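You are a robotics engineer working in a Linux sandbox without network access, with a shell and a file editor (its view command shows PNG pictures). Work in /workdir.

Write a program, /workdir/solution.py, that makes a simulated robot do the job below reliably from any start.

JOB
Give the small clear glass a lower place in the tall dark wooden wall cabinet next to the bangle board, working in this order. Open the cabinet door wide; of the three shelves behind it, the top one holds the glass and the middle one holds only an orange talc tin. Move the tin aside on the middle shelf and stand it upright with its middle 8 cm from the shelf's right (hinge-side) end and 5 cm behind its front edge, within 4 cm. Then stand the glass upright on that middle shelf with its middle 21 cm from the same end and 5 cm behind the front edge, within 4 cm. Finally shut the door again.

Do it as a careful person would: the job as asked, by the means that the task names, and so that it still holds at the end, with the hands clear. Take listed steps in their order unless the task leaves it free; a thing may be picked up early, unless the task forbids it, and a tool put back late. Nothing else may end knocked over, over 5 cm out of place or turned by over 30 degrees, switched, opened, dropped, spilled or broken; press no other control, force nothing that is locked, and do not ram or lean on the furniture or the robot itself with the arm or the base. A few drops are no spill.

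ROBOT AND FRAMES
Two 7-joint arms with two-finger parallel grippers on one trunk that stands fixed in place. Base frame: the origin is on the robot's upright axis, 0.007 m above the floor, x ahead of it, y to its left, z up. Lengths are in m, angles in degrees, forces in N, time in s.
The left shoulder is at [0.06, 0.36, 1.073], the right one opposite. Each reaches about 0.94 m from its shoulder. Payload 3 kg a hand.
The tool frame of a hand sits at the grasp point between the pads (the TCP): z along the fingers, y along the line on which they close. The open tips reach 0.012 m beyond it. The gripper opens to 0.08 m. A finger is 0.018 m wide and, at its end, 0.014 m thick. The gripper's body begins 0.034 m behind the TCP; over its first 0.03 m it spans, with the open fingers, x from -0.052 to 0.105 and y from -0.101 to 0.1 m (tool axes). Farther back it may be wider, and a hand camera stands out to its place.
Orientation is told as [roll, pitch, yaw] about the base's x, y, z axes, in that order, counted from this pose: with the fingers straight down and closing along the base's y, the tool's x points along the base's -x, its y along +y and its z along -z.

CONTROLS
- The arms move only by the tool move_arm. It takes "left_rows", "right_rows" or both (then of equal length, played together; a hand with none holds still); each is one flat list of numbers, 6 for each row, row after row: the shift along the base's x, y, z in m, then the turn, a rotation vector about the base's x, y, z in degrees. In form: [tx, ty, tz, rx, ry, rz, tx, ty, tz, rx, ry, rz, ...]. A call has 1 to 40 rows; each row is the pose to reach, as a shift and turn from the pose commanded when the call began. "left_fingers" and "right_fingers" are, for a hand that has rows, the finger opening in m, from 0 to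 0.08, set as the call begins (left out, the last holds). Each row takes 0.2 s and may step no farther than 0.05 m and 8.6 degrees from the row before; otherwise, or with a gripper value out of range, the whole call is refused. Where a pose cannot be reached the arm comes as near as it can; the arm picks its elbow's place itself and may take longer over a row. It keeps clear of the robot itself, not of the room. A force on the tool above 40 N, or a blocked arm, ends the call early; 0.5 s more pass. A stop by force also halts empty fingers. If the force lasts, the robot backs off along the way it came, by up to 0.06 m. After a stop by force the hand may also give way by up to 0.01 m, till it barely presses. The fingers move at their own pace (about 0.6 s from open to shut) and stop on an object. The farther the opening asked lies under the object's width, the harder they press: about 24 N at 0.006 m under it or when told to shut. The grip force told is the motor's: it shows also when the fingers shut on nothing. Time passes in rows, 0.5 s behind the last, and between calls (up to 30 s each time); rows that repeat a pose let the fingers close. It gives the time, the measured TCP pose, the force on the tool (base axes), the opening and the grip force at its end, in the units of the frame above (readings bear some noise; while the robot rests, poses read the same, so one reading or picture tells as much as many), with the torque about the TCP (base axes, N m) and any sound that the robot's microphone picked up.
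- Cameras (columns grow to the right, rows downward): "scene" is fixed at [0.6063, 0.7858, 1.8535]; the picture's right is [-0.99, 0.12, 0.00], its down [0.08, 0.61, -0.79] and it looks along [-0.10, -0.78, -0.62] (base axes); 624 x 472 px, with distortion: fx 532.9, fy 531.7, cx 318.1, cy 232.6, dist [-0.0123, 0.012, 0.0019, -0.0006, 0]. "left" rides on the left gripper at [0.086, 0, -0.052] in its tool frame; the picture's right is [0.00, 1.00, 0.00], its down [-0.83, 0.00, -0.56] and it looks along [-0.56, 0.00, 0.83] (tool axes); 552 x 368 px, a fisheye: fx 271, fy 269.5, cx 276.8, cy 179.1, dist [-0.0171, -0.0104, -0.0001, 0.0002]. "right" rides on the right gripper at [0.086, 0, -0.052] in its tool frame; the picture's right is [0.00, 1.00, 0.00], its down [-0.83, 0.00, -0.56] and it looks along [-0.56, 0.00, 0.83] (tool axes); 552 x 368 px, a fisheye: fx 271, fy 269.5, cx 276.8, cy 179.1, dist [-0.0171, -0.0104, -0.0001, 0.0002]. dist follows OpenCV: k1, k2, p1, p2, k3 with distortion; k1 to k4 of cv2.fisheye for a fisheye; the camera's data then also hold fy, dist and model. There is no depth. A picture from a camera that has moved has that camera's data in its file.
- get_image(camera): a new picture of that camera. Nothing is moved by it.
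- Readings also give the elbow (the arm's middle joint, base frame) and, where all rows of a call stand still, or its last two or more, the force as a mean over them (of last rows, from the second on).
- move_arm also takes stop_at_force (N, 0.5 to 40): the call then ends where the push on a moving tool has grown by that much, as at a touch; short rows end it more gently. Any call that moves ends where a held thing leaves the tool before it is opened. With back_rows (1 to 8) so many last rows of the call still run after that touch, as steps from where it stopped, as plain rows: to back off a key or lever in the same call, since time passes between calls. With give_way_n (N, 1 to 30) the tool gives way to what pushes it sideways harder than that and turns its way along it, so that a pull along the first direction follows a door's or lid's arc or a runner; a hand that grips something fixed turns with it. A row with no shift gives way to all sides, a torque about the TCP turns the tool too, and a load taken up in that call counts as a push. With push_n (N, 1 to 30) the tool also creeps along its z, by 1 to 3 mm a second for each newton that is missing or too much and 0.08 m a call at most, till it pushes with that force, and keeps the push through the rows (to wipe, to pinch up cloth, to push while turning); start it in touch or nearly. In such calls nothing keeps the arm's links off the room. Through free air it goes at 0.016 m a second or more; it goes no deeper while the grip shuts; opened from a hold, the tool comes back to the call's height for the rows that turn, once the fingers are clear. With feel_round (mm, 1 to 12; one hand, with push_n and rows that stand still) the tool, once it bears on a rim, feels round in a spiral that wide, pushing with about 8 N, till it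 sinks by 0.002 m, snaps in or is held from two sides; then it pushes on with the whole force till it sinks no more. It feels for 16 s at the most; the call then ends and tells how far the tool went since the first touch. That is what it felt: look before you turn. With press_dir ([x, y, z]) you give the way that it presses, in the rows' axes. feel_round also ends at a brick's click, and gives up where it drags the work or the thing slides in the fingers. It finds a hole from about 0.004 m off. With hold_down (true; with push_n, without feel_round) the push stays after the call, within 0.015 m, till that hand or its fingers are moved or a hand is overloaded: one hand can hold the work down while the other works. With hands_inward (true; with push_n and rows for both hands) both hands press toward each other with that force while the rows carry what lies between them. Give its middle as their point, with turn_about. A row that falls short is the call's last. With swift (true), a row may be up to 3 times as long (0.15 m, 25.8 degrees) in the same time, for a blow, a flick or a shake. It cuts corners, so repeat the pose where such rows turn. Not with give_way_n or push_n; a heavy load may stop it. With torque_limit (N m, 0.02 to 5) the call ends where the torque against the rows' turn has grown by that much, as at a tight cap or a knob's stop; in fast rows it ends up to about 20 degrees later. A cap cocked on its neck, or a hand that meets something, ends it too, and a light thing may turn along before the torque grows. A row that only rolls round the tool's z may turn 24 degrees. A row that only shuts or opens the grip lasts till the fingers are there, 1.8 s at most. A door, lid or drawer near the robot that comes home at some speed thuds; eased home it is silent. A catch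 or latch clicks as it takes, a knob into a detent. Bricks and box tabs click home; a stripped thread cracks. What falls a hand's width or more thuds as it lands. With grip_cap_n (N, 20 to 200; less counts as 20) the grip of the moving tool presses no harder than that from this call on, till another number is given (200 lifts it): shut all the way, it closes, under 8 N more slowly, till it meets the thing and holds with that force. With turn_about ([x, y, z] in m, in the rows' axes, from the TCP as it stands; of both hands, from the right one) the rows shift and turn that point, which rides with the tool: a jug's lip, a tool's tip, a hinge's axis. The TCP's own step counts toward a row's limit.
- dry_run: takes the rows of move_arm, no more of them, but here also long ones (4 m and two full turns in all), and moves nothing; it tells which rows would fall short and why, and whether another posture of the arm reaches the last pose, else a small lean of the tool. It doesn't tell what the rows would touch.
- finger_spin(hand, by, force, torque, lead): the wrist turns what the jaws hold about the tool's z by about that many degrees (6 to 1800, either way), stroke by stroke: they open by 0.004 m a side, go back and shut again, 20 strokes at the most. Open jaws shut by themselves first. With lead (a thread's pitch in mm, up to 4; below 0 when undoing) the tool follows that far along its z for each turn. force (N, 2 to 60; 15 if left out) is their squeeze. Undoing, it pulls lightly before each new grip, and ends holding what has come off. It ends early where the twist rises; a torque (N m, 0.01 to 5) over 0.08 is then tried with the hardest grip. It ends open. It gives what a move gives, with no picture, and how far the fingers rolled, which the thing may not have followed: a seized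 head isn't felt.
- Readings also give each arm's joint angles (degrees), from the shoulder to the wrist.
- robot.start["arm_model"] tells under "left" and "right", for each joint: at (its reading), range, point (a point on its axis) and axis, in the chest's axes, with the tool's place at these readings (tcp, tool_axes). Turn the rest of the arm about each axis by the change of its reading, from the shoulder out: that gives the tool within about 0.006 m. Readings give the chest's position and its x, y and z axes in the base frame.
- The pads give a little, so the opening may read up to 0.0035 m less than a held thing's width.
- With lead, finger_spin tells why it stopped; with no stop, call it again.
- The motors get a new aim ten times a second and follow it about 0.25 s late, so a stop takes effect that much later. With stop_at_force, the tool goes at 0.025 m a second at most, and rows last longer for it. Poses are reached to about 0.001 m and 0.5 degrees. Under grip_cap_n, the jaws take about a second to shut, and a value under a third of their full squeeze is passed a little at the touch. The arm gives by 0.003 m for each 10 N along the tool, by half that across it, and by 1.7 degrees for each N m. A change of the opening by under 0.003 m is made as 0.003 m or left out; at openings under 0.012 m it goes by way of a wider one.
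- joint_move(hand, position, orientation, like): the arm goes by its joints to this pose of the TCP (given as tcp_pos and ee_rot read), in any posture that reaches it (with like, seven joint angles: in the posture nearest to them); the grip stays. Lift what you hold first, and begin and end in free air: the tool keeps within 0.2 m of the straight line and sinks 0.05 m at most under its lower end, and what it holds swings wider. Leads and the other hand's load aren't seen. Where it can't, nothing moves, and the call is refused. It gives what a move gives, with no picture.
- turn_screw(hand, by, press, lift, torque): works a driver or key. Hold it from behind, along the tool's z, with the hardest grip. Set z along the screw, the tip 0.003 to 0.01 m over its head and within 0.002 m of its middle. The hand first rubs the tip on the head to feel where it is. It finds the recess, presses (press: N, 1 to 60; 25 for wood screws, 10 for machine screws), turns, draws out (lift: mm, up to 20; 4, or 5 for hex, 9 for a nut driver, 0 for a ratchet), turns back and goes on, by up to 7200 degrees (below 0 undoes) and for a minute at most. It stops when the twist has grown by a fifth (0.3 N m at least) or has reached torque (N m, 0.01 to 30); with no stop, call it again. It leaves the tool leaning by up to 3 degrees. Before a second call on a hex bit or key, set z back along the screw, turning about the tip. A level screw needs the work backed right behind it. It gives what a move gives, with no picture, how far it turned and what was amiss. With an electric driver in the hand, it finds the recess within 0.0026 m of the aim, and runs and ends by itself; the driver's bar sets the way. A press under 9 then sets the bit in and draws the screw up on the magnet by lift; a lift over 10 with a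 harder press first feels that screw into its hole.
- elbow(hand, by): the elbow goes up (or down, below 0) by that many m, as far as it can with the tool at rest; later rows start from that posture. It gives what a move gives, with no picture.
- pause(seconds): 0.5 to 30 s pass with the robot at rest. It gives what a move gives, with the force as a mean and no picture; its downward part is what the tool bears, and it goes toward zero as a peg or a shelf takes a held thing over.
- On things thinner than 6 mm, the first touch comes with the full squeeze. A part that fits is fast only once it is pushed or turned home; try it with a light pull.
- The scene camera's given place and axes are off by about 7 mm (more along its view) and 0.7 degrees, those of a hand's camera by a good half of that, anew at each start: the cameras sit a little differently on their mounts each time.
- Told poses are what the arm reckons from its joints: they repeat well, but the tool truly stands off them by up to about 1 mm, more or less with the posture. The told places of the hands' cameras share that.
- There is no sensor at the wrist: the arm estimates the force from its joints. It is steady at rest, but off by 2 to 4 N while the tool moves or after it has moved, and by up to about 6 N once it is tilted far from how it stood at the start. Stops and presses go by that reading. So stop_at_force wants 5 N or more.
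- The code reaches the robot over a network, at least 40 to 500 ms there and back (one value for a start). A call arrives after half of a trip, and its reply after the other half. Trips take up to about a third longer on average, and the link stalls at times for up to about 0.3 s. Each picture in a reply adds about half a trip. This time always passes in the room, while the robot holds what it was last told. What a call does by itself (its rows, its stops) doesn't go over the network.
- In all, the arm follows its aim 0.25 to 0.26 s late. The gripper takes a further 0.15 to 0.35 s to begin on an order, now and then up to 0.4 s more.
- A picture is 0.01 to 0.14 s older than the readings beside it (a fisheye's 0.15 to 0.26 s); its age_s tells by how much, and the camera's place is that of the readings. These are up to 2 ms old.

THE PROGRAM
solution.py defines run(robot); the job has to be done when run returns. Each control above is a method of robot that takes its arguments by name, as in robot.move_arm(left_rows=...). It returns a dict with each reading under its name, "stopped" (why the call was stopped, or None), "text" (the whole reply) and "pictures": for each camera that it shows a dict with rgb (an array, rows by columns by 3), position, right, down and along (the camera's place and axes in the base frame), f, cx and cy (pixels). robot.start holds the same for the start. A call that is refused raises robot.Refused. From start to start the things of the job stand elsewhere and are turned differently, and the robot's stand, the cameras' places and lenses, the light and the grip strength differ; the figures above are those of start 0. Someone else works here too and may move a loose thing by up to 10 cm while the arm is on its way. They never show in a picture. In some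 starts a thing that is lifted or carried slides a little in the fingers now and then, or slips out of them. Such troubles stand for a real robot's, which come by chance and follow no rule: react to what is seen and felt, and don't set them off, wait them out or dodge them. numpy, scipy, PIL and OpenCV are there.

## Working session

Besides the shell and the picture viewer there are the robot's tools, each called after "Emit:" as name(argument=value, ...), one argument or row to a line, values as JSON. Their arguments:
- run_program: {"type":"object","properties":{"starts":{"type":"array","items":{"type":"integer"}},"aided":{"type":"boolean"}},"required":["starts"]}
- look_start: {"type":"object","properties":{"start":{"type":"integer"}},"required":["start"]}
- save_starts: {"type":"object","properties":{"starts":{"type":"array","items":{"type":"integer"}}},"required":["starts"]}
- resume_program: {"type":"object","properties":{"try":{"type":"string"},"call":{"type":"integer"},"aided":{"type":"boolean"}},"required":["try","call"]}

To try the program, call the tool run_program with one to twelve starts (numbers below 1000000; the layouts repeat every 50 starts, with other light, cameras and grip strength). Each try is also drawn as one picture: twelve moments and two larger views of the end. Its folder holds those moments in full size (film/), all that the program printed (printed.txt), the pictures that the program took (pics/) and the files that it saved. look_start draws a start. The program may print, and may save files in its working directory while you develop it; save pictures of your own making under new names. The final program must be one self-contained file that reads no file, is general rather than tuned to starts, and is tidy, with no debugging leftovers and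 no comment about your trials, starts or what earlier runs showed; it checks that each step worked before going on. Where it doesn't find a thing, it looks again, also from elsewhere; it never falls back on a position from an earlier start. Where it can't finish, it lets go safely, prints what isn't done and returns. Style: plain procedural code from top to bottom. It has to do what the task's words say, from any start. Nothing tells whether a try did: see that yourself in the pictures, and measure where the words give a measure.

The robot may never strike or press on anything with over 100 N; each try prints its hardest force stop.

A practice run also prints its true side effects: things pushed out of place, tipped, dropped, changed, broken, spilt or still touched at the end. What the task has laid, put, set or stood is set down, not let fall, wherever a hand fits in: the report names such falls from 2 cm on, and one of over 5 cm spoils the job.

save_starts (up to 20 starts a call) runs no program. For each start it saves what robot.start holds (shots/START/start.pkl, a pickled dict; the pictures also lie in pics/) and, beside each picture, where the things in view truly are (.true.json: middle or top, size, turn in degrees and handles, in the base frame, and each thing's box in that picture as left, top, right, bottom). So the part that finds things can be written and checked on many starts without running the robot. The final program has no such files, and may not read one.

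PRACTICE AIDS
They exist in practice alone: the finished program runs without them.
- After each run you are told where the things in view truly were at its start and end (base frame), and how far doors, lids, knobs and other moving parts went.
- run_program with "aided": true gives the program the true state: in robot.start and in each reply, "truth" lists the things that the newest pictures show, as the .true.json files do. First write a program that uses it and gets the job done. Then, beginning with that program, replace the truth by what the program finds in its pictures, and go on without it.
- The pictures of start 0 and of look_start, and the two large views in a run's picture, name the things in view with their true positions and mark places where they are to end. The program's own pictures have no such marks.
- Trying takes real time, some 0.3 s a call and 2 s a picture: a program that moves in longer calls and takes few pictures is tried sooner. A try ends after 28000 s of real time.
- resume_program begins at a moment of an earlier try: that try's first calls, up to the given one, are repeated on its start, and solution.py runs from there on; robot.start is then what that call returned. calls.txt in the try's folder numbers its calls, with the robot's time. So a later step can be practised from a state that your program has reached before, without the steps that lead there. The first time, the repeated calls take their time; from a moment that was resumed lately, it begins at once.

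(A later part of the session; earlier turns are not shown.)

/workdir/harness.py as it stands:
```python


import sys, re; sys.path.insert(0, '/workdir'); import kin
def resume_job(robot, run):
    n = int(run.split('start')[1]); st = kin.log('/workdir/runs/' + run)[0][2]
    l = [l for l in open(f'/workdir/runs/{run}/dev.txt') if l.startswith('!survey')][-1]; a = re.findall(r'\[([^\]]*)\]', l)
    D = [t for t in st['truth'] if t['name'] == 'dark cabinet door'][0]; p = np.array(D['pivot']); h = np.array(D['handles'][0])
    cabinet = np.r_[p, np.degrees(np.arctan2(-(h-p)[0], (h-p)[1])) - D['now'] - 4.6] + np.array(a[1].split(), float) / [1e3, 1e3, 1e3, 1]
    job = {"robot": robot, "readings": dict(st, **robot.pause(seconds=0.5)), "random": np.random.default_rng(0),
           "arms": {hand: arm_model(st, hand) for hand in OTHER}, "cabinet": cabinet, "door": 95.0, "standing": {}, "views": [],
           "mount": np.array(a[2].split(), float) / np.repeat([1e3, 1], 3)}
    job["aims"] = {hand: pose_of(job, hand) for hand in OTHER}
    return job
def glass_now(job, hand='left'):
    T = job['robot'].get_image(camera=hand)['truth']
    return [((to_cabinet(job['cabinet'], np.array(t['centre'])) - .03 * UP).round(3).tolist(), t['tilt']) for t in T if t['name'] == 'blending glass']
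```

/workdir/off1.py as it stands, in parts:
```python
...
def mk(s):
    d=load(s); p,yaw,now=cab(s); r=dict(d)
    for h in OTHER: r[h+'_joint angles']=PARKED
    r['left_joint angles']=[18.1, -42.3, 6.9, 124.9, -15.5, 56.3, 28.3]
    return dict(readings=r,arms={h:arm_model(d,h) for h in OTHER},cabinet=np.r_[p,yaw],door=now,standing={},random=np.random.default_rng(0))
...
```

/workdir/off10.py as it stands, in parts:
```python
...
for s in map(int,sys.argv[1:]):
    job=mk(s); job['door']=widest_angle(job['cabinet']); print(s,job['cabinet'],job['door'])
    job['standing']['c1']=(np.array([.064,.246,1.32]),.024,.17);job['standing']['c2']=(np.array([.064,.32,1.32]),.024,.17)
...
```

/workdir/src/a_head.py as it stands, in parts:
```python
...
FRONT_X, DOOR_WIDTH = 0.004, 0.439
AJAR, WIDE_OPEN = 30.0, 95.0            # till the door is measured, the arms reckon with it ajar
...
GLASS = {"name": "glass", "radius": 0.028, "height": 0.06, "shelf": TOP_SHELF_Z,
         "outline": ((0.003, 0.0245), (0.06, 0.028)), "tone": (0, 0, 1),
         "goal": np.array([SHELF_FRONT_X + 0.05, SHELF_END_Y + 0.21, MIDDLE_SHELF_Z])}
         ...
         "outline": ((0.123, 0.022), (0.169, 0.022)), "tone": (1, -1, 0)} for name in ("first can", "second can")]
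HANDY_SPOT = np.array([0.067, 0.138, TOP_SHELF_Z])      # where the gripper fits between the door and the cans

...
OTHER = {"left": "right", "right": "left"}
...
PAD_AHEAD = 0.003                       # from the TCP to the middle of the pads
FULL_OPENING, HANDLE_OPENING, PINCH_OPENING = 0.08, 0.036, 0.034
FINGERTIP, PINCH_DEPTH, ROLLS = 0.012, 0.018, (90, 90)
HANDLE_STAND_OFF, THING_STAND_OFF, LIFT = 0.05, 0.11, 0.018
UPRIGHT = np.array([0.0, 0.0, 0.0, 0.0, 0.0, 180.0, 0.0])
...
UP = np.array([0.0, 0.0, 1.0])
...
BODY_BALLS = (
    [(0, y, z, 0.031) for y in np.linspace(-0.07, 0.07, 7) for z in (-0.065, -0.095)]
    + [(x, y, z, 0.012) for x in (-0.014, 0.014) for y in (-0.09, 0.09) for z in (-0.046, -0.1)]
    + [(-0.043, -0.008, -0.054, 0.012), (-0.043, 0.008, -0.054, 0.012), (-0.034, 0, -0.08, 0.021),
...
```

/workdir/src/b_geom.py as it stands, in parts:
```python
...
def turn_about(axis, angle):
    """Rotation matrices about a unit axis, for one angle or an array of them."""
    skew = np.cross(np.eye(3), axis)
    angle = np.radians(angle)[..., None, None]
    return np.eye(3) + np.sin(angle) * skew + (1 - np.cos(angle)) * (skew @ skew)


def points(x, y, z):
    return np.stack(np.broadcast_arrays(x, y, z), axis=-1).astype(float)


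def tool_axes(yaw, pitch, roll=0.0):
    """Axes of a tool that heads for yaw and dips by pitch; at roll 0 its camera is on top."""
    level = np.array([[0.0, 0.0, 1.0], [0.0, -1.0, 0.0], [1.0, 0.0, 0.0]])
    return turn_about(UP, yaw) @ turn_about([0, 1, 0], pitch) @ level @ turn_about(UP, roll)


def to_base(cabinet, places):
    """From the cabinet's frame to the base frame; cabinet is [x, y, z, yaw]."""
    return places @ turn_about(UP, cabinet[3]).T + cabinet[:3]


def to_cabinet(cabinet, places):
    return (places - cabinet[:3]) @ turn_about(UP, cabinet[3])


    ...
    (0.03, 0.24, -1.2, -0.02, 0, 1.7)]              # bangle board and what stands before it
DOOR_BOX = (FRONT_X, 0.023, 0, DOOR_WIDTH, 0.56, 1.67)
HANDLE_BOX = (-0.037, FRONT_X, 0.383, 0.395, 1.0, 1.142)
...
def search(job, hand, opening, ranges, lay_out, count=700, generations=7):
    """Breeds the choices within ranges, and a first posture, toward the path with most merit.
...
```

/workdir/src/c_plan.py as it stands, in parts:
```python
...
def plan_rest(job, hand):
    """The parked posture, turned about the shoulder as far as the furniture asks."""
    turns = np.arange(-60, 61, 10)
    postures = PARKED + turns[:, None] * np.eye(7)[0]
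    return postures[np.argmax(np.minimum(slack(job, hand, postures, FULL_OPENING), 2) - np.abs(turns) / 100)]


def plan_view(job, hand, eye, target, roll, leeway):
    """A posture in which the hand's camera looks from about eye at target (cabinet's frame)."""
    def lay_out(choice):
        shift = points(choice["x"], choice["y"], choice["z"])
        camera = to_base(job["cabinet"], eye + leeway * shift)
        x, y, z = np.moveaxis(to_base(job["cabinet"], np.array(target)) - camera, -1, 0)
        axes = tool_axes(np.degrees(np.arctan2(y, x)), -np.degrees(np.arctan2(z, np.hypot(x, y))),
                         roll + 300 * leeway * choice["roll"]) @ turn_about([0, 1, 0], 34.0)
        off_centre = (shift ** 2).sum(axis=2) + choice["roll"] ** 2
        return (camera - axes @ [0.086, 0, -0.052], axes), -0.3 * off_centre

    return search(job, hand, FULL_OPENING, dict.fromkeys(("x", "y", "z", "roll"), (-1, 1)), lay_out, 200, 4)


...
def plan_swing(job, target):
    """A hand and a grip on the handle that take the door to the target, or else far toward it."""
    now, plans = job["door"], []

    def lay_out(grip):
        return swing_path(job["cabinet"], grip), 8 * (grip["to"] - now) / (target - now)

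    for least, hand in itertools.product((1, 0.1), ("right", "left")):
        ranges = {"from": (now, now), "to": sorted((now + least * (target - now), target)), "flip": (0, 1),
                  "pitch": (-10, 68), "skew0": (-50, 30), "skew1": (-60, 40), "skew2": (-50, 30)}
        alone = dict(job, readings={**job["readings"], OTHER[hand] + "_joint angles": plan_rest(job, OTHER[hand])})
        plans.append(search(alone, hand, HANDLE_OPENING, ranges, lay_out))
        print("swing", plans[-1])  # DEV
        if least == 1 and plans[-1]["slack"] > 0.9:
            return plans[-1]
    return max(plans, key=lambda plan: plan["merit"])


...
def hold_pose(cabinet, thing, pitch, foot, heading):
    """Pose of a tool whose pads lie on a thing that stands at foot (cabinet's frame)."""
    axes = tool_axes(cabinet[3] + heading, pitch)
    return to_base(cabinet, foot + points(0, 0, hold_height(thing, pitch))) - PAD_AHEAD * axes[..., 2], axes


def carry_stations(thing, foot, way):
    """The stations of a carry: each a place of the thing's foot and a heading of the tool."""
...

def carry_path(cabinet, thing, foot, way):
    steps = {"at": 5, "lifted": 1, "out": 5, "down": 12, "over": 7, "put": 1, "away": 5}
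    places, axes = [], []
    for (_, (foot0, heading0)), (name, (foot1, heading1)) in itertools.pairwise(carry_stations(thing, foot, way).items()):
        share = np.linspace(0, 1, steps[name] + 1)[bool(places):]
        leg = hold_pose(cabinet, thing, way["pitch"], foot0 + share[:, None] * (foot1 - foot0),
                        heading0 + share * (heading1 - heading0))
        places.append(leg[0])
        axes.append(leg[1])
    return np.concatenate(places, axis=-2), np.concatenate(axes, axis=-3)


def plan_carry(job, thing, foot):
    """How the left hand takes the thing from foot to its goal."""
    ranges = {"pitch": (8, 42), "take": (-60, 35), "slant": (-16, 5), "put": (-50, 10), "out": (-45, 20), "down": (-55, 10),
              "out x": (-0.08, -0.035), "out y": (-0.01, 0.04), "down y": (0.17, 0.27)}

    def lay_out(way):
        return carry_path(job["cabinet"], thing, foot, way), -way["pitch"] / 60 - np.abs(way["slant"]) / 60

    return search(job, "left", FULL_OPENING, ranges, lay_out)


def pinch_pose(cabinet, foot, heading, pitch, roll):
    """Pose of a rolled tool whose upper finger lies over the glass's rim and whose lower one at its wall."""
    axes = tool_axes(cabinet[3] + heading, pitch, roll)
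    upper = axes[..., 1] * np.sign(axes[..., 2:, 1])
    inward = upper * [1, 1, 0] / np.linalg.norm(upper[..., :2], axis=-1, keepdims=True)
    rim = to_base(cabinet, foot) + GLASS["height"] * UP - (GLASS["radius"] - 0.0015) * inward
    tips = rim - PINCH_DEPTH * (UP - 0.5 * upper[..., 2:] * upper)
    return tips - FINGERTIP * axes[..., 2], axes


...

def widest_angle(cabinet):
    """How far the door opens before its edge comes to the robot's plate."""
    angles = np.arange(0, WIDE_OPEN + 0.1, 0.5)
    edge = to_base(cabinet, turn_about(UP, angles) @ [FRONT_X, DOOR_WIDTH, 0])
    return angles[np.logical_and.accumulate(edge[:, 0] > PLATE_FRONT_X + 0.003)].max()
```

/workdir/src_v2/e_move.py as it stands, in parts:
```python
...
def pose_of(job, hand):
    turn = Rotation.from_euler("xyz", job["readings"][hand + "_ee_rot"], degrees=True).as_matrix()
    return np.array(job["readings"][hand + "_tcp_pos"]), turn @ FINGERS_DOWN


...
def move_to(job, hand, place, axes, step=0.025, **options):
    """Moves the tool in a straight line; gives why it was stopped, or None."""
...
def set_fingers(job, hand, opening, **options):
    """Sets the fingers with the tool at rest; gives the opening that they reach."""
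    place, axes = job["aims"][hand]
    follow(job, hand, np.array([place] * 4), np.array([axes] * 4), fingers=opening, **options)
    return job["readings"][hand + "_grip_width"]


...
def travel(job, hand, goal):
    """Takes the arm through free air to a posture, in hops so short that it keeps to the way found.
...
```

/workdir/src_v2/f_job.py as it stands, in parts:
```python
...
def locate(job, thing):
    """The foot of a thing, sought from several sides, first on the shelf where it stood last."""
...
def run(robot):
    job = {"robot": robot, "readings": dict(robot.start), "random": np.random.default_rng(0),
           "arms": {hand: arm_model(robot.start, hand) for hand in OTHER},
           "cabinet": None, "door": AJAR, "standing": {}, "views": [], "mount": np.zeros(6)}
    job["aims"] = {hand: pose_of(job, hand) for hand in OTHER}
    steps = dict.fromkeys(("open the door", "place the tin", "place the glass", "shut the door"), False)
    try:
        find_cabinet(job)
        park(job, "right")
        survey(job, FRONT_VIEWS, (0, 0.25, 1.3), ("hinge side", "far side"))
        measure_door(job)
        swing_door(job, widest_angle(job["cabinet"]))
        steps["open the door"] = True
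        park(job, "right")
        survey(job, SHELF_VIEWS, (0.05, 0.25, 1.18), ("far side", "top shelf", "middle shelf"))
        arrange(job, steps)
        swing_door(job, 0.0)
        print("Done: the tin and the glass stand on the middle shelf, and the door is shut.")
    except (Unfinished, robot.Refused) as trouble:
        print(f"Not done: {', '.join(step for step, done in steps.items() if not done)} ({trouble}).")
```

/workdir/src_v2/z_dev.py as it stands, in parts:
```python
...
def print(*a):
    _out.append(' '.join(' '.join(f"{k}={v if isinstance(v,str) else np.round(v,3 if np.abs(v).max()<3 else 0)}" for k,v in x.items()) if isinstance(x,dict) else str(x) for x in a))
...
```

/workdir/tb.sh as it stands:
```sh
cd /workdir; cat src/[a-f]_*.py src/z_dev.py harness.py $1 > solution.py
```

View /workdir/pics/m.png

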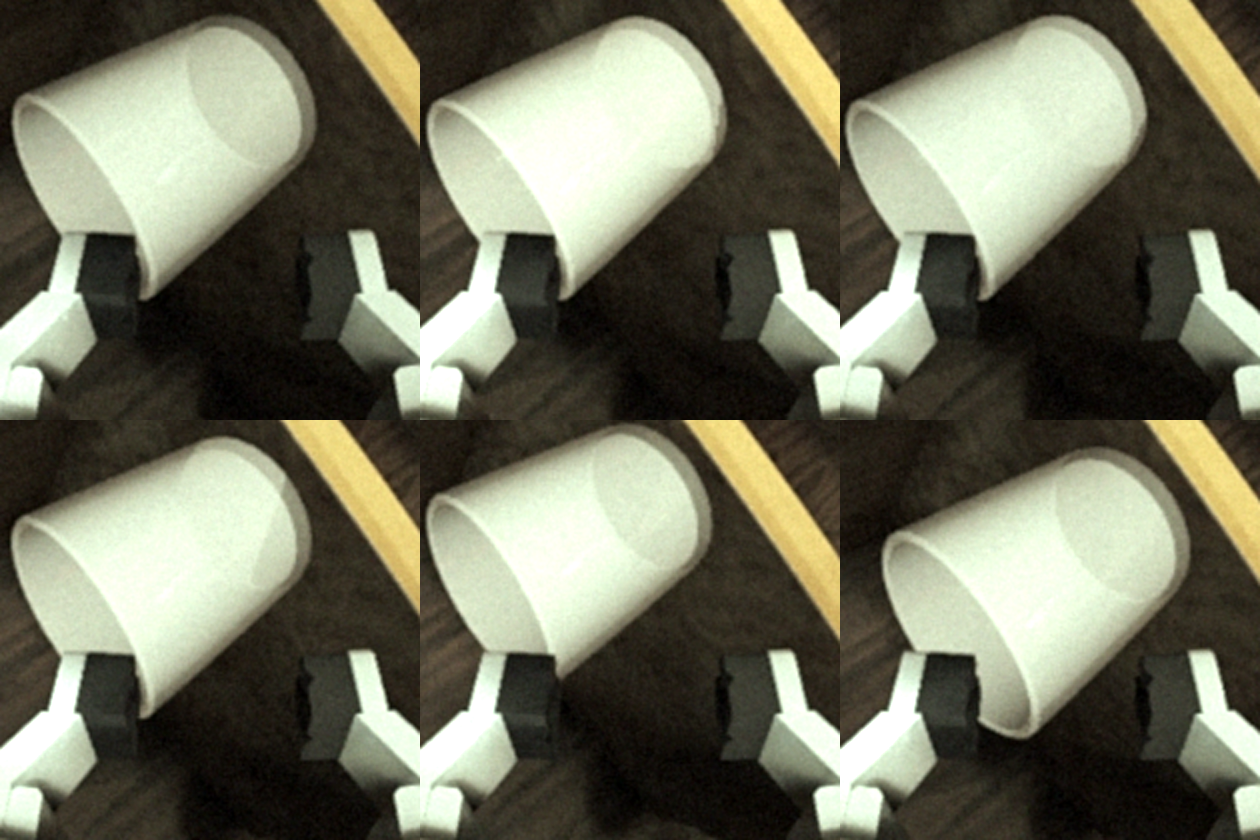

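```bash
cd /workdir && export OMP_NUM_THREADS=1 OPENBLAS_NUM_THREADS=1 && python - <<'E'
s=open('src/c_plan.py').read()
a=s.index('def pinch_pose('); b=s.index('def widest_angle(')
s=s[:a]+'''def hook_pose(cabinet, foot, heading, pitch, facing, flip):
    """Pose of a tool that straddles the glass's rim at the side that faces that way, one pad just inside it."""
    along, outward = tool_axes(cabinet[3] + heading, pitch)[..., 2], turn_about(UP, cabinet[3] + facing)[..., 0]
    inward = unit(np.cross(np.cross(UP, outward), along))
    down_pad, across = np.cross(inward, np.cross(UP, outward)), np.cross(inward, along)
    rim = to_base(cabinet, foot) + GLASS["height"] * UP + (GLASS["radius"] - HOOK_GAP) * outward
    corner = rim - HOOK_DEPTH * down_pad / down_pad[..., 2:]
    tip = corner - FINGER_WIDTH / 2 * across * (across * down_pad).sum(axis=-1, keepdims=True)
    side = np.sign(flip)[..., None]
    return tip - FINGERTIP * along - HOOK_OPENING / 2 * inward, np.stack([side * across, side * inward, along], axis=-1)


def draw_path(cabinet, foot, way):
    """The path in over the glass (5 poses), down and along with it toward HANDY_SPOT (9), up and out (5)."""
    share, (x, y, _) = np.r_[[0] * 5, np.linspace(0, 1, 9), [1] * 5], HANDY_SPOT - foot
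    front = np.r_[np.linspace(-0.07, 0, 5), [0] * 9, np.linspace(0, -0.07, 5)]
    feet = foot + (share * way["share"])[..., None] * [x, y, 0] + points(front, 0, np.repeat([LIFT, 0, LIFT], [5, 9, 5]))
    return hook_pose(cabinet, feet, way["take"] + share * way["turn"], way["pitch"] + share * way["dip"],
                     np.degrees(np.arctan2(y, x)) + way["skew"], way["flip"])


def plan_draw(job, hand, foot):
    """How a hand draws the glass by its rim toward where it can be grasped; a steep pad draws best."""
    ranges = {"take": (-55, 25), "turn": (-25, 40), "pitch": (22, 55), "dip": (-5, 15),
              "skew": (-25, 25), "flip": (-1, 1), "share": (0.3, 1)}

    def lay_out(way):
        places, axes = draw_path(job["cabinet"], foot, way)
        return (places, axes), 5 * way["share"] - 20 * np.maximum(np.abs(axes[..., 2, 1]) - 0.6, 0).mean(axis=1, keepdims=True)

    return search(job, hand, HOOK_OPENING, ranges, lay_out)


'''+s[b:]
s=s.replace('def widest_angle(cabinet):\n    """How far the door opens before','def widest_angle(cabinet, wanted):\n    """How far the door opens toward the wanted angle before').replace("np.arange(0, WIDE_OPEN + 0.1","np.arange(0, wanted + 0.1")
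open('src/c_plan.py','w').write(s)
s=open('src/a_head.py').read()
s=s.replace("PINCH_OPENING = 0.08, 0.036, 0.034\nFINGERTIP, PINCH_DEPTH, ROLLS = 0.012, 0.018, (90, 90)\n","HOOK_OPENING = 0.08, 0.036, 0.024\nFINGERTIP, FINGER_WIDTH = 0.012, 0.018\nHOOK_DEPTH, HOOK_GAP = 0.007, 0.008     # of a fingertip in the glass: under its rim, inside its outline\n")
s=s.replace("[0.067, 0.138,","[0.064, 0.14,")
open('src/a_head.py','w').write(s)
s=open('src/b_geom.py').read()
s=s.replace('def tool_axes(','''def unit(vectors):
    return vectors / np.linalg.norm(vectors, axis=-1, keepdims=True)


def tool_axes(''')
open('src/b_geom.py','w').write(s)
s=open('src/f_job.py').read()
s=s.replace('widest_angle(job["cabinet"])','widest_angle(job["cabinet"], WIDE_OPEN)')
open('src/f_job.py','w').write(s)
E
sed -i "s/widest_angle(job\['cabinet'\])/widest_angle(job['cabinet'],95)/" off1.py off6.py off10.py
cat > map3.py <<'E'
import sys,pickle
from off1 import *
P=[(.070,.055),(.099,.065),(.114,.08),(.076,.044),(.135,.09)]
for s in map(int,sys.argv[1:]):
    job=mk(s); c=job['cabinet']; row=[]
    job['standing']['c1']=(np.array([.058,.246,1.32]),.024,.17);job['standing']['c2']=(np.array([.058,.32,1.32]),.024,.17)
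    for hand,door in (('left',95),('right',108)):
        job['door']=widest_angle(c,door)
        job['readings'][OTHER[hand]+'_joint angles']=plan_rest(job,OTHER[hand])
        for p in P:
            foot=np.r_[p,1.32]; b=plan_draw(job,hand,foot); A=draw_path(c,foot,b)[1]
            row.append('%.1f/%d/%d'%(b['slack'],np.degrees(np.arccos(abs(A[5,2,1]))),min(9,b['share']*10)) if b['slack']>0 else '   --   ')
        row.append('|')
    print('%2d'%s,*row,flush=True)
E
time (python map3.py 0 3 5 7 9 12 13 14 16 > /tmp/a & python map3.py 21 23 25 27 29 32 35 36 39 > /tmp/b; wait); cat /tmp/a /tmp/b
```

```text
 0 0.9/28/9 0.5/29/9    --    0.4/24/9    --    | 0.7/30/7    --    0.3/32/9 0.0/26/6    --    |
 3    --       --       --       --       --    | 1.2/38/9 1.2/38/9 1.1/37/9 0.5/25/7 0.8/48/9 |
 5 0.3/25/9    --       --       --       --    | 1.0/28/8    --    0.6/33/9 0.5/25/7    --    |
 7 1.2/41/9 0.9/47/9 1.1/55/9 0.5/41/8 0.5/48/9 | 0.8/29/6    --    0.9/36/8 0.3/27/9 0.0/44/9 |
 9 1.0/27/9 0.2/29/9    --    0.4/24/8    --    | 0.8/29/9    --    0.4/34/9 0.4/26/7    --    |
12 0.8/28/9    --       --       --       --    | 0.9/29/7    --    0.5/37/9 0.3/26/7    --    |
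13 1.0/28/9    --       --    0.1/27/9    --    | 0.9/41/9 1.1/45/9 0.9/50/9 0.5/38/9 1.1/50/9 |
14 1.0/26/9    --       --    0.4/26/7    --    | 0.9/30/8 0.5/31/4 0.8/35/8 0.5/25/5    --    |
16 0.9/42/3 0.9/51/3 0.6/57/3 0.3/40/3 0.2/63/9 |    --       --       --       --       --    |
21    --       --       --       --       --    | 1.0/47/9 1.1/52/9 1.3/53/9 0.6/41/9 1.3/52/9 |
23    --       --       --       --       --    | 0.9/30/9 0.1/43/9 1.0/37/9 0.5/25/9 0.3/46/9 |
25    --       --       --       --       --    | 0.6/29/7    --    0.0/32/9    --       --    |
27 0.9/28/9 0.1/29/9    --    0.4/24/9    --    | 0.8/29/7    --    0.9/34/8 0.2/27/7    --    |
29    --       --       --       --       --    | 1.2/40/9 1.1/47/9 1.2/50/9 0.6/38/9 1.1/49/9 |
32 1.0/27/9    --       --       --       --    | 0.9/39/9 0.9/31/9 0.9/40/9 0.5/28/4 0.5/43/9 |
35 1.1/41/9 0.8/45/9 1.0/52/9 0.5/40/9 0.7/50/9 |    --       --       --       --       --    |
36 1.0/28/9    --       --    0.4/27/7    --    | 0.2/29/5    --       --       --       --    |
39    --       --       --       --       --    | 0.7/29/9    --    0.2/30/9 0.2/26/5    --    |
real	4m36.794s
user	8m10.139s
sys	0m1.748s
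```

```bash
cd /workdir && cat > t1.py <<'E'
def _run(robot):
    job = resume_job(robot, '019_start7'); hand = 'left'; p, yaw, _ = kin.cab(7); c = job['cabinet'] = np.r_[p, yaw]
    H = turn_about(UP, -15.); A = tool_axes(c[3] - 15, 20.); O = np.array([.027, .1235, 1.41])
    def go(a, l, **k):
        s = move_to(job, hand, to_base(c, O + H @ [a, l, 0]), A, stop_at_force=5, **k)
        T = robot.get_image(camera=hand)['truth']
        can = [((to_cabinet(c, np.array(t['centre'])))[:2].round(4).tolist(), t['tilt']) for t in T if t['name'] == 'body spray can']
        print('!!', a, l, ((to_cabinet(c, pose_of(job, hand)[0]) - O) @ H).round(4), job['readings']['left_force'], bool(s), sorted(can, key=lambda x: x[0][1])[:1], robot.door['now'])
        return s
    go(-.03, 0); go(.02, 0); go(.07, 0)
    for l in (-.002, -.004, -.006, -.008, -.01, -.012):
        if go(.07, l, step=.001): break
    go(.07, 0); go(.095, 0)
    for l in (.002, .004, .006, .008, .010):
        go(.095, l, step=.001)
    go(.095, 0); go(-.05, 0)
E
sh tb.sh t1.py
```

```text
(no output)
```

Emit:
resume_program(
  try="019_start7",
  call=171,
  aided=true,
)

```text
start 7: the program ran to its end; ended at 284 s after 37 calls; force stops 0; side effects: none; picture: runs/025_start7/film.png
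truly, at the start (base frame, m): dark cabinet door middle [0.671, 0.11, 1.111], turned to 9.6 degrees (shut 0.0, open 110.0); talc tin middle [0.764, 0.109, 1.011], turned -91.0 degrees; blending glass middle [0.753, 0.03, 1.349], turned -91.0 degrees
truly, at the end (base frame, m): dark cabinet door middle [0.471, -0.113, 1.111], turned to 95.4 degrees (shut 0.0, open 110.0); talc tin middle [0.774, -0.02, 1.011], turned -121.0 degrees; dark cabinet middle shelf top [0.822, 0.109, 0.949], turned -91.0 degrees; blending glass middle [0.762, -0.054, 1.349], turned -89.0 degrees; body spray can middle [0.755, 0.137, 1.404], turned -87.0 degrees; body spray can middle [0.754, 0.211, 1.404], turned -92.0 degrees; face wash tube middle [0.748, 0.284, 1.394], turned -94.0 degrees; bangle middle [0.855, -0.262, 1.444], turned -91.0 degrees; soap box middle [0.762, 0.17, 1.716], turned -89.0 degrees; bangle middle [0.89, -0.262, 1.444], turned -91.0 degrees; talc tin middle [0.771, 0.026, 1.774], turned -90.0 degrees; talc tin middle [0.765, -0.037, 1.774], turned -90.0 degrees; talc tin middle [0.771, 0.091, 1.774], turned -91.0 degrees; bangle middle [0.89, -0.262, 1.274], turned -91.0 degrees; earring card middle [0.689, 0.45, 1.511], turned -91.0 degrees
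truly, parts that move: dark cabinet door turns from 0 (shut) to 110 (open) degrees: 9.6 at the start, 9.6 to 95.4 on the way, 95.4 at the end
!! -0.03 0 [-0.03  -0.001 -0.001] [0.7, 0.6, -0.2] False [([0.0602, 0.2469], 0)] 95.4
!! 0.02 0 [ 0.02  -0.    -0.001] [-0.3, 0.2, 0.7] False [([0.0602, 0.2469], 0)] 95.4
!! 0.07 0 [ 0.07   0.    -0.001] [0.7, 1.3, 1.1] False [([0.0602, 0.2469], 0)] 95.4
!! 0.07 -0.002 [ 0.07  -0.003 -0.   ] [0.2, 1.0, 1.4] False [([0.0602, 0.2469], 0)] 95.4
!! 0.07 -0.004 [ 0.07  -0.004 -0.   ] [0.1, 0.0, 2.0] False [([0.0602, 0.2469], 0)] 95.4
!! 0.07 -0.006 [ 0.07  -0.006 -0.   ] [1.1, -0.3, 0.4] False [([0.0602, 0.2469], 0)] 95.4
!! 0.07 -0.008 [ 0.07  -0.007 -0.001] [1.9, 2.4, 1.1] False [([0.0602, 0.2469], 0)] 95.4
!! 0.07 -0.01 [ 0.071 -0.007 -0.001] [2.8, 4.5, 1.2] False [([0.0602, 0.2469], 0)] 95.4
!! 0.07 -0.012 [ 0.071 -0.008 -0.001] [3.5, 6.5, 1.5] False [([0.0602, 0.2469], 0)] 95.4
!! 0.07 0 [ 0.07  -0.001  0.   ] [1.8, 0.7, 1.3] False [([0.0602, 0.2469], 0)] 95.4
!! 0.095 0 [ 0.095 -0.    -0.   ] [0.7, -0.7, 1.0] False [([0.0602, 0.2469], 0)] 95.4
!! 0.095 0.002 [ 0.095  0.003 -0.   ] [1.5, 0.1, 0.2] False [([0.0602, 0.2469], 0)] 95.4
!! 0.095 0.004 [ 0.096  0.004 -0.   ] [1.7, -0.4, 0.4] False [([0.0602, 0.2469], 0)] 95.4
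!! 0.095 0.006 [ 0.095  0.006 -0.   ] [1.3, -1.4, 1.0] False [([0.0612, 0.249], 1)] 95.4
!! 0.095 0.008 [ 0.096  0.007 -0.   ] [1.1, -2.0, 1.2] False [([0.0612, 0.25], 2)] 95.4
!! 0.095 0.01 [ 0.095  0.01  -0.   ] [1.5, -1.6, 2.6] False [([0.0612, 0.252], 3)] 95.4
!! 0.095 0 [ 0.095 -0.    -0.   ] [0.7, -1.1, -0.4] False [([0.0602, 0.2469], 0)] 95.4
!! -0.05 0 [-0.05 -0.   -0.  ] [2.4, -0.9, 0.8] False [([0.0602, 0.2469], 0)] 95.4
```

```bash
cd /workdir && export OMP_NUM_THREADS=1 OPENBLAS_NUM_THREADS=1 && cp src/c_plan.py c_plan_hook.py && python - <<'E'
s=open('src/c_plan.py').read()
a=s.index('def hook_pose('); b=s.index('def widest_angle(')
s=s[:a]+'''def pinch_pose(cabinet, way, foot, heading):
    """Pose of a tool whose fingertips pinch the rim of the glass at its left or right side."""
    axes, turn = tool_axes(cabinet[3] + heading, way["pitch"]), turn_about(UP, heading)
    depth = np.minimum(0.02 * np.tan(np.radians(way["pitch"])), 0.012)
    tips = foot + (turn @ points(0.009, np.sign(way["side"]) * RIM_RADIUS, GLASS["height"] - depth)[..., None])[..., 0]
    return to_base(cabinet, tips) - axes @ FINGERTIP, axes


def draw_stations(foot, way):
    """The stations at which the glass is drawn to the front. The closing fingers sweep it aside first."""
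    take, end = turn_about(UP, way["take"]), way["take"] + way["turn"]
    at = foot + (np.sign(way["side"]) * way["sweep"])[..., None] * take[..., 1]
    front = at - ((at[..., 0] - way["x"]) / take[..., 0, 0])[..., None] * take[..., 0]
    put, lift = points(way["x"], way["y"], foot[2]), LIFT * UP
    return {"before": (front + lift - 0.09 * take[..., 0], way["take"]), "above": (at + lift, way["take"]),
            "at": (at, way["take"]), "front": (front, way["take"] + way["early"] * way["turn"]), "put": (put, end),
            "over": (put + lift, end), "away": (put + lift - 0.09 * turn_about(UP, way["away"])[..., 0], way["away"])}


def draw_path(cabinet, foot, way):
    return pinch_pose(cabinet, way, *between(draw_stations(foot, way), (9, 1, 4, 6, 1, 5)))


def plan_draw(job, hand, foot):
    """How a hand draws the glass by its rim toward HANDY_SPOT."""
    ranges = {"pitch": (17, 45), "take": (-35, 20), "side": (-1, 1), "sweep": (0, 0.034), "turn": (-10, 35), "early": (0, 1),
              "x": (0.058, 0.07), "y": (0.07, 0.17), "away": (-30, 0)}

    def lay_out(way):
        bonus = np.minimum(way["pitch"], 30) / 6 - 50 * (np.abs(way["y"] - HANDY_SPOT[1]) + way["sweep"])
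        return draw_path(job["cabinet"], foot, way), bonus

    return search(job, hand, FULL_OPENING, ranges, lay_out, generations=10)


'''+s[b:]
a=s.index('def carry_path('); b=s.index('def plan_carry(')
s=s[:a]+'''def between(stations, steps):
    """Places and headings from station to station, in so many steps each."""
    feet, headings = [], []
    for ((foot0, heading0), (foot1, heading1)), count in zip(itertools.pairwise(stations.values()), steps):
        share = np.linspace(0, 1, count + 1)[bool(feet):]
        headings.append(heading0 + share * (heading1 - heading0))
        feet.append(np.broadcast_to(foot0 + share[:, None] * (foot1 - foot0), headings[-1].shape + (3,)))
    return np.concatenate(feet, axis=-2), np.concatenate(headings, axis=-1)


def carry_path(cabinet, thing, foot, way):
    stations, steps = carry_stations(thing, foot, way), {"lifted": 1, "down": 12, "over": 7, "put": 1}
    return hold_pose(cabinet, thing, way["pitch"], *between(stations, [steps.get(name, 6) for name in stations][1:]))


'''+s[b:]
open('src/c_plan.py','w').write(s)
s=open('src/a_head.py').read()
s=s.replace(", HOOK_OPENING = 0.08, 0.036, 0.024\nFINGERTIP, FINGER_WIDTH = 0.012, 0.018\nHOOK_DEPTH, HOOK_GAP = 0.007, 0.008     # of a fingertip in the glass: under its rim, inside its outline\n"," = 0.08, 0.036\nFINGERTIP = np.array([-0.009, 0.0, 0.012])      # its lower corner, in the tool frame\n")
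s=s.replace("HANDY_SPOT =","RIM_RADIUS = 0.026                      # to the middle of the glass's wall\nHANDY_SPOT =")
s=s.replace("np.linspace(-0.07, 0.07, 7)","np.linspace(-0.069, 0.069, 7)").replace("for y in (-0.09, 0.09) for z in (-0.046, -0.1)]","for y in (-0.0885, 0.0885) for z in (-0.046, -0.1)]")
open('src/a_head.py','w').write(s)
s=open('src/b_geom.py').read()
s=s.replace("(FRONT_X, 0.023, 0,","(FRONT_X, 0.021, 0,")
s=s.replace('''def unit(vectors):
    return vectors / np.linalg.norm(vectors, axis=-1, keepdims=True)


''','')
open('src/b_geom.py','w').write(s)
E
cat > map3.py <<'E'
import sys,pickle
from off1 import *
P=[(.070,.055),(.099,.065),(.114,.08),(.076,.044),(.135,.09)]
for s in map(int,sys.argv[1:]):
    job=mk(s); c=job['cabinet']; row=[]
    job['standing']['c1']=(np.array([.058,.246,1.32]),.024,.17);job['standing']['c2']=(np.array([.058,.32,1.32]),.024,.17)
    for hand,door in (('left',95),('right',108)):
        job['door']=widest_angle(c,door)
        job['readings'][OTHER[hand]+'_joint angles']=plan_rest(job,OTHER[hand])
        for p in P:
            foot=np.r_[p,1.32]; b=plan_draw(job,hand,foot)
            row.append('%.1f/%d/%2d'%(b['slack'],b['pitch'],b['y']*100+.5) if b['slack']>0 else '   --    ')
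        row.append('|')
    print('%2d'%s,*row,flush=True)
E
time (python map3.py 0 3 5 7 9 12 13 14 16 > /tmp/a & python map3.py 21 23 25 27 29 32 35 36 39 > /tmp/b; wait); cat /tmp/a /tmp/b
```

```text
 0 0.4/22/11 0.2/17/12    --     0.3/20/13    --     | 0.3/17/ 9    --        --        --        --     |
 3    --        --        --        --        --     | 0.6/33/ 8 0.4/31/14 0.5/27/14 0.5/23/13 0.1/24/13 |
 5    --        --        --        --        --     | 0.5/17/12 0.1/17/12    --     0.3/17/13    --     |
 7 0.4/26/13 0.3/30/14 0.3/29/13 0.4/29/10 0.1/25/14 | 0.5/20/12 0.3/17/13 0.4/17/14 0.5/18/13    --     |
 9 0.4/21/11    --        --     0.3/19/13    --     | 0.5/17/10    --        --        --        --     |
12    --        --        --        --        --     | 0.5/18/ 9    --        --     0.1/17/13    --     |
13 0.4/17/14    --        --        --        --     | 0.6/19/12 0.5/25/14 0.5/28/14 0.5/28/ 9 0.2/30/13 |
14 0.4/17/12    --        --        --        --     | 0.5/17/12 0.4/18/13    --     0.6/18/10    --     |
16 0.4/17/ 9 0.4/34/ 8 0.0/31/13 0.4/29/ 9    --     |    --        --        --        --        --     |
21    --        --        --        --        --     | 0.5/27/10 0.4/29/13 0.4/39/14 0.5/28/10 0.2/42/12 |
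23    --        --        --        --        --     | 0.6/18/12 0.5/19/ 9 0.4/20/12 0.6/17/11    --     |
25    --        --        --        --        --     | 0.3/17/ 9    --        --        --        --     |
27 0.4/23/10    --        --     0.3/17/14    --     | 0.6/19/ 8 0.5/17/13 0.0/17/13 0.6/17/10    --     |
29    --        --        --        --        --     | 0.4/23/13 0.6/18/12 0.5/26/13 0.5/23/12 0.1/30/12 |
32 0.4/17/13    --        --        --        --     | 0.4/21/14 0.4/18/13 0.5/18/13 0.6/17/10 0.1/17/11 |
35 0.4/23/14 0.4/22/13 0.2/30/14 0.4/29/10 0.2/18/13 |    --        --        --        --        --     |
36 0.4/24/13    --        --     0.4/17/10    --     |    --        --        --        --        --     |
39    --        --        --        --        --     | 0.3/17/12    --        --        --        --     |
real	8m47.631s
user	15m51.454s
sys	0m2.526s
```

```bash
cd /workdir && export OMP_NUM_THREADS=1 OPENBLAS_NUM_THREADS=1 && python - <<'E'
s=open('src/c_plan.py').read()
a=s.index('def pinch_pose('); b=s.index('def widest_angle(')
s=s[:a]+'''def pinch_pose(cabinet, way, foot, heading):
    """Pose of a tool whose fingertips pinch the glass: across it at side 0, its left wall at side 1."""
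    axes = tool_axes(cabinet[3] + heading, way["pitch"])
    under_rim = np.where(way["side"], 0.02 * np.tan(np.radians(np.minimum(way["pitch"], 30))), 0.025)
    on_glass = points(way["ahead"], way["side"] * RIM_RADIUS, GLASS["height"] - under_rim)
    return to_base(cabinet, foot + (turn_about(UP, heading) @ on_glass[..., None])[..., 0]) - axes @ FINGERTIP, axes


def draw_stations(foot, way):
    """The stations by which the glass is drawn to the front. The closing fingers sweep it aside first."""
    take, end, lift = turn_about(UP, way["take"]), way["take"] + way["turn"], LIFT * UP
    at, put = foot + way["sweep"][..., None] * take[..., 1], points(way["x"], way["y"], foot[2])
    front = at - ((at[..., 0] - way["x"]) / take[..., 0, 0])[..., None] * take[..., 0]
    return {"before": (front + lift - 0.09 * take[..., 0], way["take"]), "above": (at + lift, way["take"]),
            "at": (at, way["take"]), "front": (front, way["take"] + way["early"] * way["turn"]), "put": (put, end),
            "over": (put + lift, end), "away": (put + lift - 0.09 * turn_about(UP, way["away"])[..., 0], way["away"])}


def draw_path(cabinet, foot, way):
    return pinch_pose(cabinet, way, *between(draw_stations(foot, way), (9, 1, 4, 6, 1, 5)))


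def plan_draw(job, hand, foot):
    """How a hand draws the glass toward HANDY_Y at the front, pinching it across or else by its wall."""
    ranges = {"take": (-40, 20), "turn": (-10, 40), "early": (0, 1), "x": (0.058, 0.07), "y": (0.07, 0.17), "away": (-30, 0)}
    across = {"side": (0, 0), "pitch": (3, 35), "ahead": (-0.01, 0.009), "sweep": (-0.008, 0.008)}
    wall = {"side": (1, 1), "pitch": (16, 45), "ahead": (0.004, 0.009), "sweep": (0, 0.034)}

    def lay_out(way):
        firmness = 150 * way["ahead"] - 50 * np.abs(way["sweep"]) - way["side"] * np.maximum(30 - way["pitch"], 0) / 6
        return draw_path(job["cabinet"], foot, way), firmness - 60 * np.abs(way["y"] - HANDY_Y)

    plans = [search(alone(job, hand), hand, FULL_OPENING, ranges | pinch, lay_out, generations=10) for pinch in (across, wall)]
    return max(plans, key=lambda plan: plan["merit"])


'''+s[b:]
s=s.replace('''        alone = dict(job, readings={**job["readings"], OTHER[hand] + "_joint angles": plan_rest(job, OTHER[hand])})
        plans.append(search(alone, hand,''','''        plans.append(search(alone(job, hand), hand,''')
s=s.replace('def plan_view(','''def alone(job, hand):
    """The job as it will be with the other arm parked."""
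    return dict(job, readings={**job["readings"], OTHER[hand] + "_joint angles": plan_rest(job, OTHER[hand])})


def plan_view(''')
open('src/c_plan.py','w').write(s)
s=open('src/a_head.py').read()
import re
s=re.sub(r"HANDY_SPOT = .*","HANDY_Y = 0.14                          # where the gripper fits between the door and the cans",s)
open('src/a_head.py','w').write(s)
E
cat > t1.py <<'E'
def _run(robot):
    job = resume_job(robot, '019_start11'); hand = 'left'
    foot = locate(job, GLASS); without = dict(job, standing={k: v for k, v in job['standing'].items() if k != 'glass'})
    way = plan_draw(without, hand, foot); print('!!', way)
    way['pitch'] = np.float64(17); way['ahead'] = .004
    set_fingers(job, hand, min(FULL_OPENING, 2 * (way['sweep'] + RIM_RADIUS - 0.007)))
    travel(job, hand, way['posture'])
    P = {n: pinch_pose(job['cabinet'], way, *s) for n, s in draw_stations(foot, way).items()}
    def say(n): print('!!', n, job['readings'][hand + '_grip_width'], job['readings'][hand + '_grip_force'], job['readings'][hand + '_force'], job['readings']['stopped'], glass_now(job, hand))
    for n in ('before', 'above', 'at'): move_to(job, hand, *P[n], stop_at_force=8); say(n)
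    for w in (0.04, 0.02, 0.0):
        set_fingers(job, hand, w, grip_cap_n=20); say('close')
    for n in ('front', 'put'): move_to(job, hand, *P[n], stop_at_force=8); say(n)
    set_fingers(job, hand, .02); say('open')
    for n in ('over', 'away'): move_to(job, hand, *P[n], stop_at_force=8); say(n)
E
sh tb.sh t1.py; grep -n 'picture 26' runs/019_start11/dev.txt | cut -c1-30;  sed -n 169,173p runs/019_start11/calls.txt
```

```text
167:   171 picture 26 [('c tin
169 250.3 s move_arm
170 251.4 s pause
171 251.6 s get_image
172 253.3 s joint_move
173 254.7 s joint_move
```

Emit:
resume_program(
  try="019_start11",
  call=171,
  aided=true,
)

```text
start 11: the program ran to its end; ended at 307 s after 30 calls; force stops 0; side effects: none; picture: runs/026_start11/film.png
truly, at the start (base frame, m): dark cabinet door middle [0.713, 0.175, 1.118], turned to 0.0 degrees (shut 0.0, open 110.0); bangle middle [0.926, -0.459, 1.281], turned -85.0 degrees; bangle middle [0.899, -0.18, 1.451], turned -85.0 degrees; bangle middle [0.961, -0.455, 1.281], turned -85.0 degrees; bangle middle [0.947, -0.316, 1.451], turned -85.0 degrees; bangle middle [0.934, -0.177, 1.281], turned -85.0 degrees; bangle middle [0.934, -0.177, 1.451], turned -85.0 degrees; turntable switch middle [0.636, -0.275, 0.882], slid to -0.0 (shut 0.0, open 0.002); earring card middle [0.969, -0.455, 1.133], turned -85.0 degrees; glass cleaner trigger middle [0.906, -0.491, 1.036], turned to -0.0 degrees (shut 0.0, open 20.0); earring card middle [0.942, -0.176, 1.133], turned -85.0 degrees
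truly, at the end (base frame, m): dark cabinet door middle [0.501, -0.069, 1.118], turned to 94.3 degrees (shut 0.0, open 110.0); talc tin middle [0.794, 0.052, 1.018], turned -119.0 degrees; dark cabinet middle shelf top [0.827, 0.185, 0.956], turned -85.0 degrees; blending glass middle [0.772, 0.086, 1.356], turned -48.0 degrees; body spray can middle [0.755, 0.205, 1.411], turned -81.0 degrees; body spray can middle [0.747, 0.279, 1.411], turned -86.0 degrees; face wash tube middle [0.732, 0.351, 1.401], turned -88.0 degrees; soap box middle [0.761, 0.239, 1.711], turned -82.0 degrees; soap box middle [0.806, 0.243, 1.723], turned -86.0 degrees; soap box middle [0.753, 0.336, 1.723], turned -81.0 degrees; talc tin middle [0.778, 0.162, 1.781], turned -85.0 degrees; bangle middle [0.899, -0.18, 1.451], turned -85.0 degrees; talc tin middle [0.785, 0.097, 1.781], turned -84.0 degrees; earring card middle [0.658, 0.51, 1.518], turned -85.0 degrees; talc tin middle [0.785, 0.034, 1.781], turned -84.0 degrees; bangle middle [0.934, -0.177, 1.451], turned -85.0 degrees
truly, parts that move: dark cabinet door turns from 0 (shut) to 110 (open) degrees: 0 at the start, 0 to 94.3 on the way, 94.3 at the end; turntable switch slides from 0 (shut) to 2 (open) mm: -0 at the start, -0 to -0 on the way, -0 at the end; glass cleaner trigger turns from 0 (shut) to 20 (open) degrees: -0 at the start, -0 to -0 on the way, -0 at the end; turntable plate turns from 0 (shut) to 360 (open) degrees: -0 at the start, -0 to -0 on the way, -0 at the end
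!! take=-12.0 turn=32.0 early=0.087 x=0.059 y=0.133 away=-13.0 side=1.0 pitch=30.0 ahead=0.008 sweep=0.014 hand=left posture=[  44.   -1.  -18.   95.  -32.   32. -143.] slack=0.384 merit=10.0
!! before 0.0655 0.0 [3.0, 2.2, 0.5] None [([0.1, 0.067, 1.319], 0)]
!! above 0.0655 0.2 [-2.3, 4.3, -0.5] None [([0.1, 0.067, 1.319], 0)]
!! at 0.0655 0.1 [-1.9, 4.3, 0.9] None [([0.1, 0.067, 1.319], 0)]
!! close 0.0413 0.0 [-1.6, 4.3, 1.0] None [([0.1, 0.067, 1.319], 0)]
!! close 0.0195 0.3 [-1.8, 4.4, 1.0] None [([0.1, 0.071, 1.321], 6)]
!! close 0.0026 21.7 [-1.7, 3.9, 3.4] None [([0.102, 0.074, 1.323], 10)]
!! front 0.0023 21.5 [3.6, 2.0, 6.0] None [([0.059, 0.086, 1.321], 7)]
!! put 0.0023 21.5 [0.6, 1.1, 5.1] None [([0.062, 0.128, 1.323], 13)]
!! open 0.0203 0.1 [0.6, 1.4, 2.5] None [([0.063, 0.125, 1.322], 7)]
!! over 0.0203 0.0 [0.8, 2.1, 0.8] None [([0.064, 0.126, 1.319], 0)]
!! away 0.0203 0.1 [1.0, 0.8, -0.9] None [([0.064, 0.126, 1.319], 0)]
```

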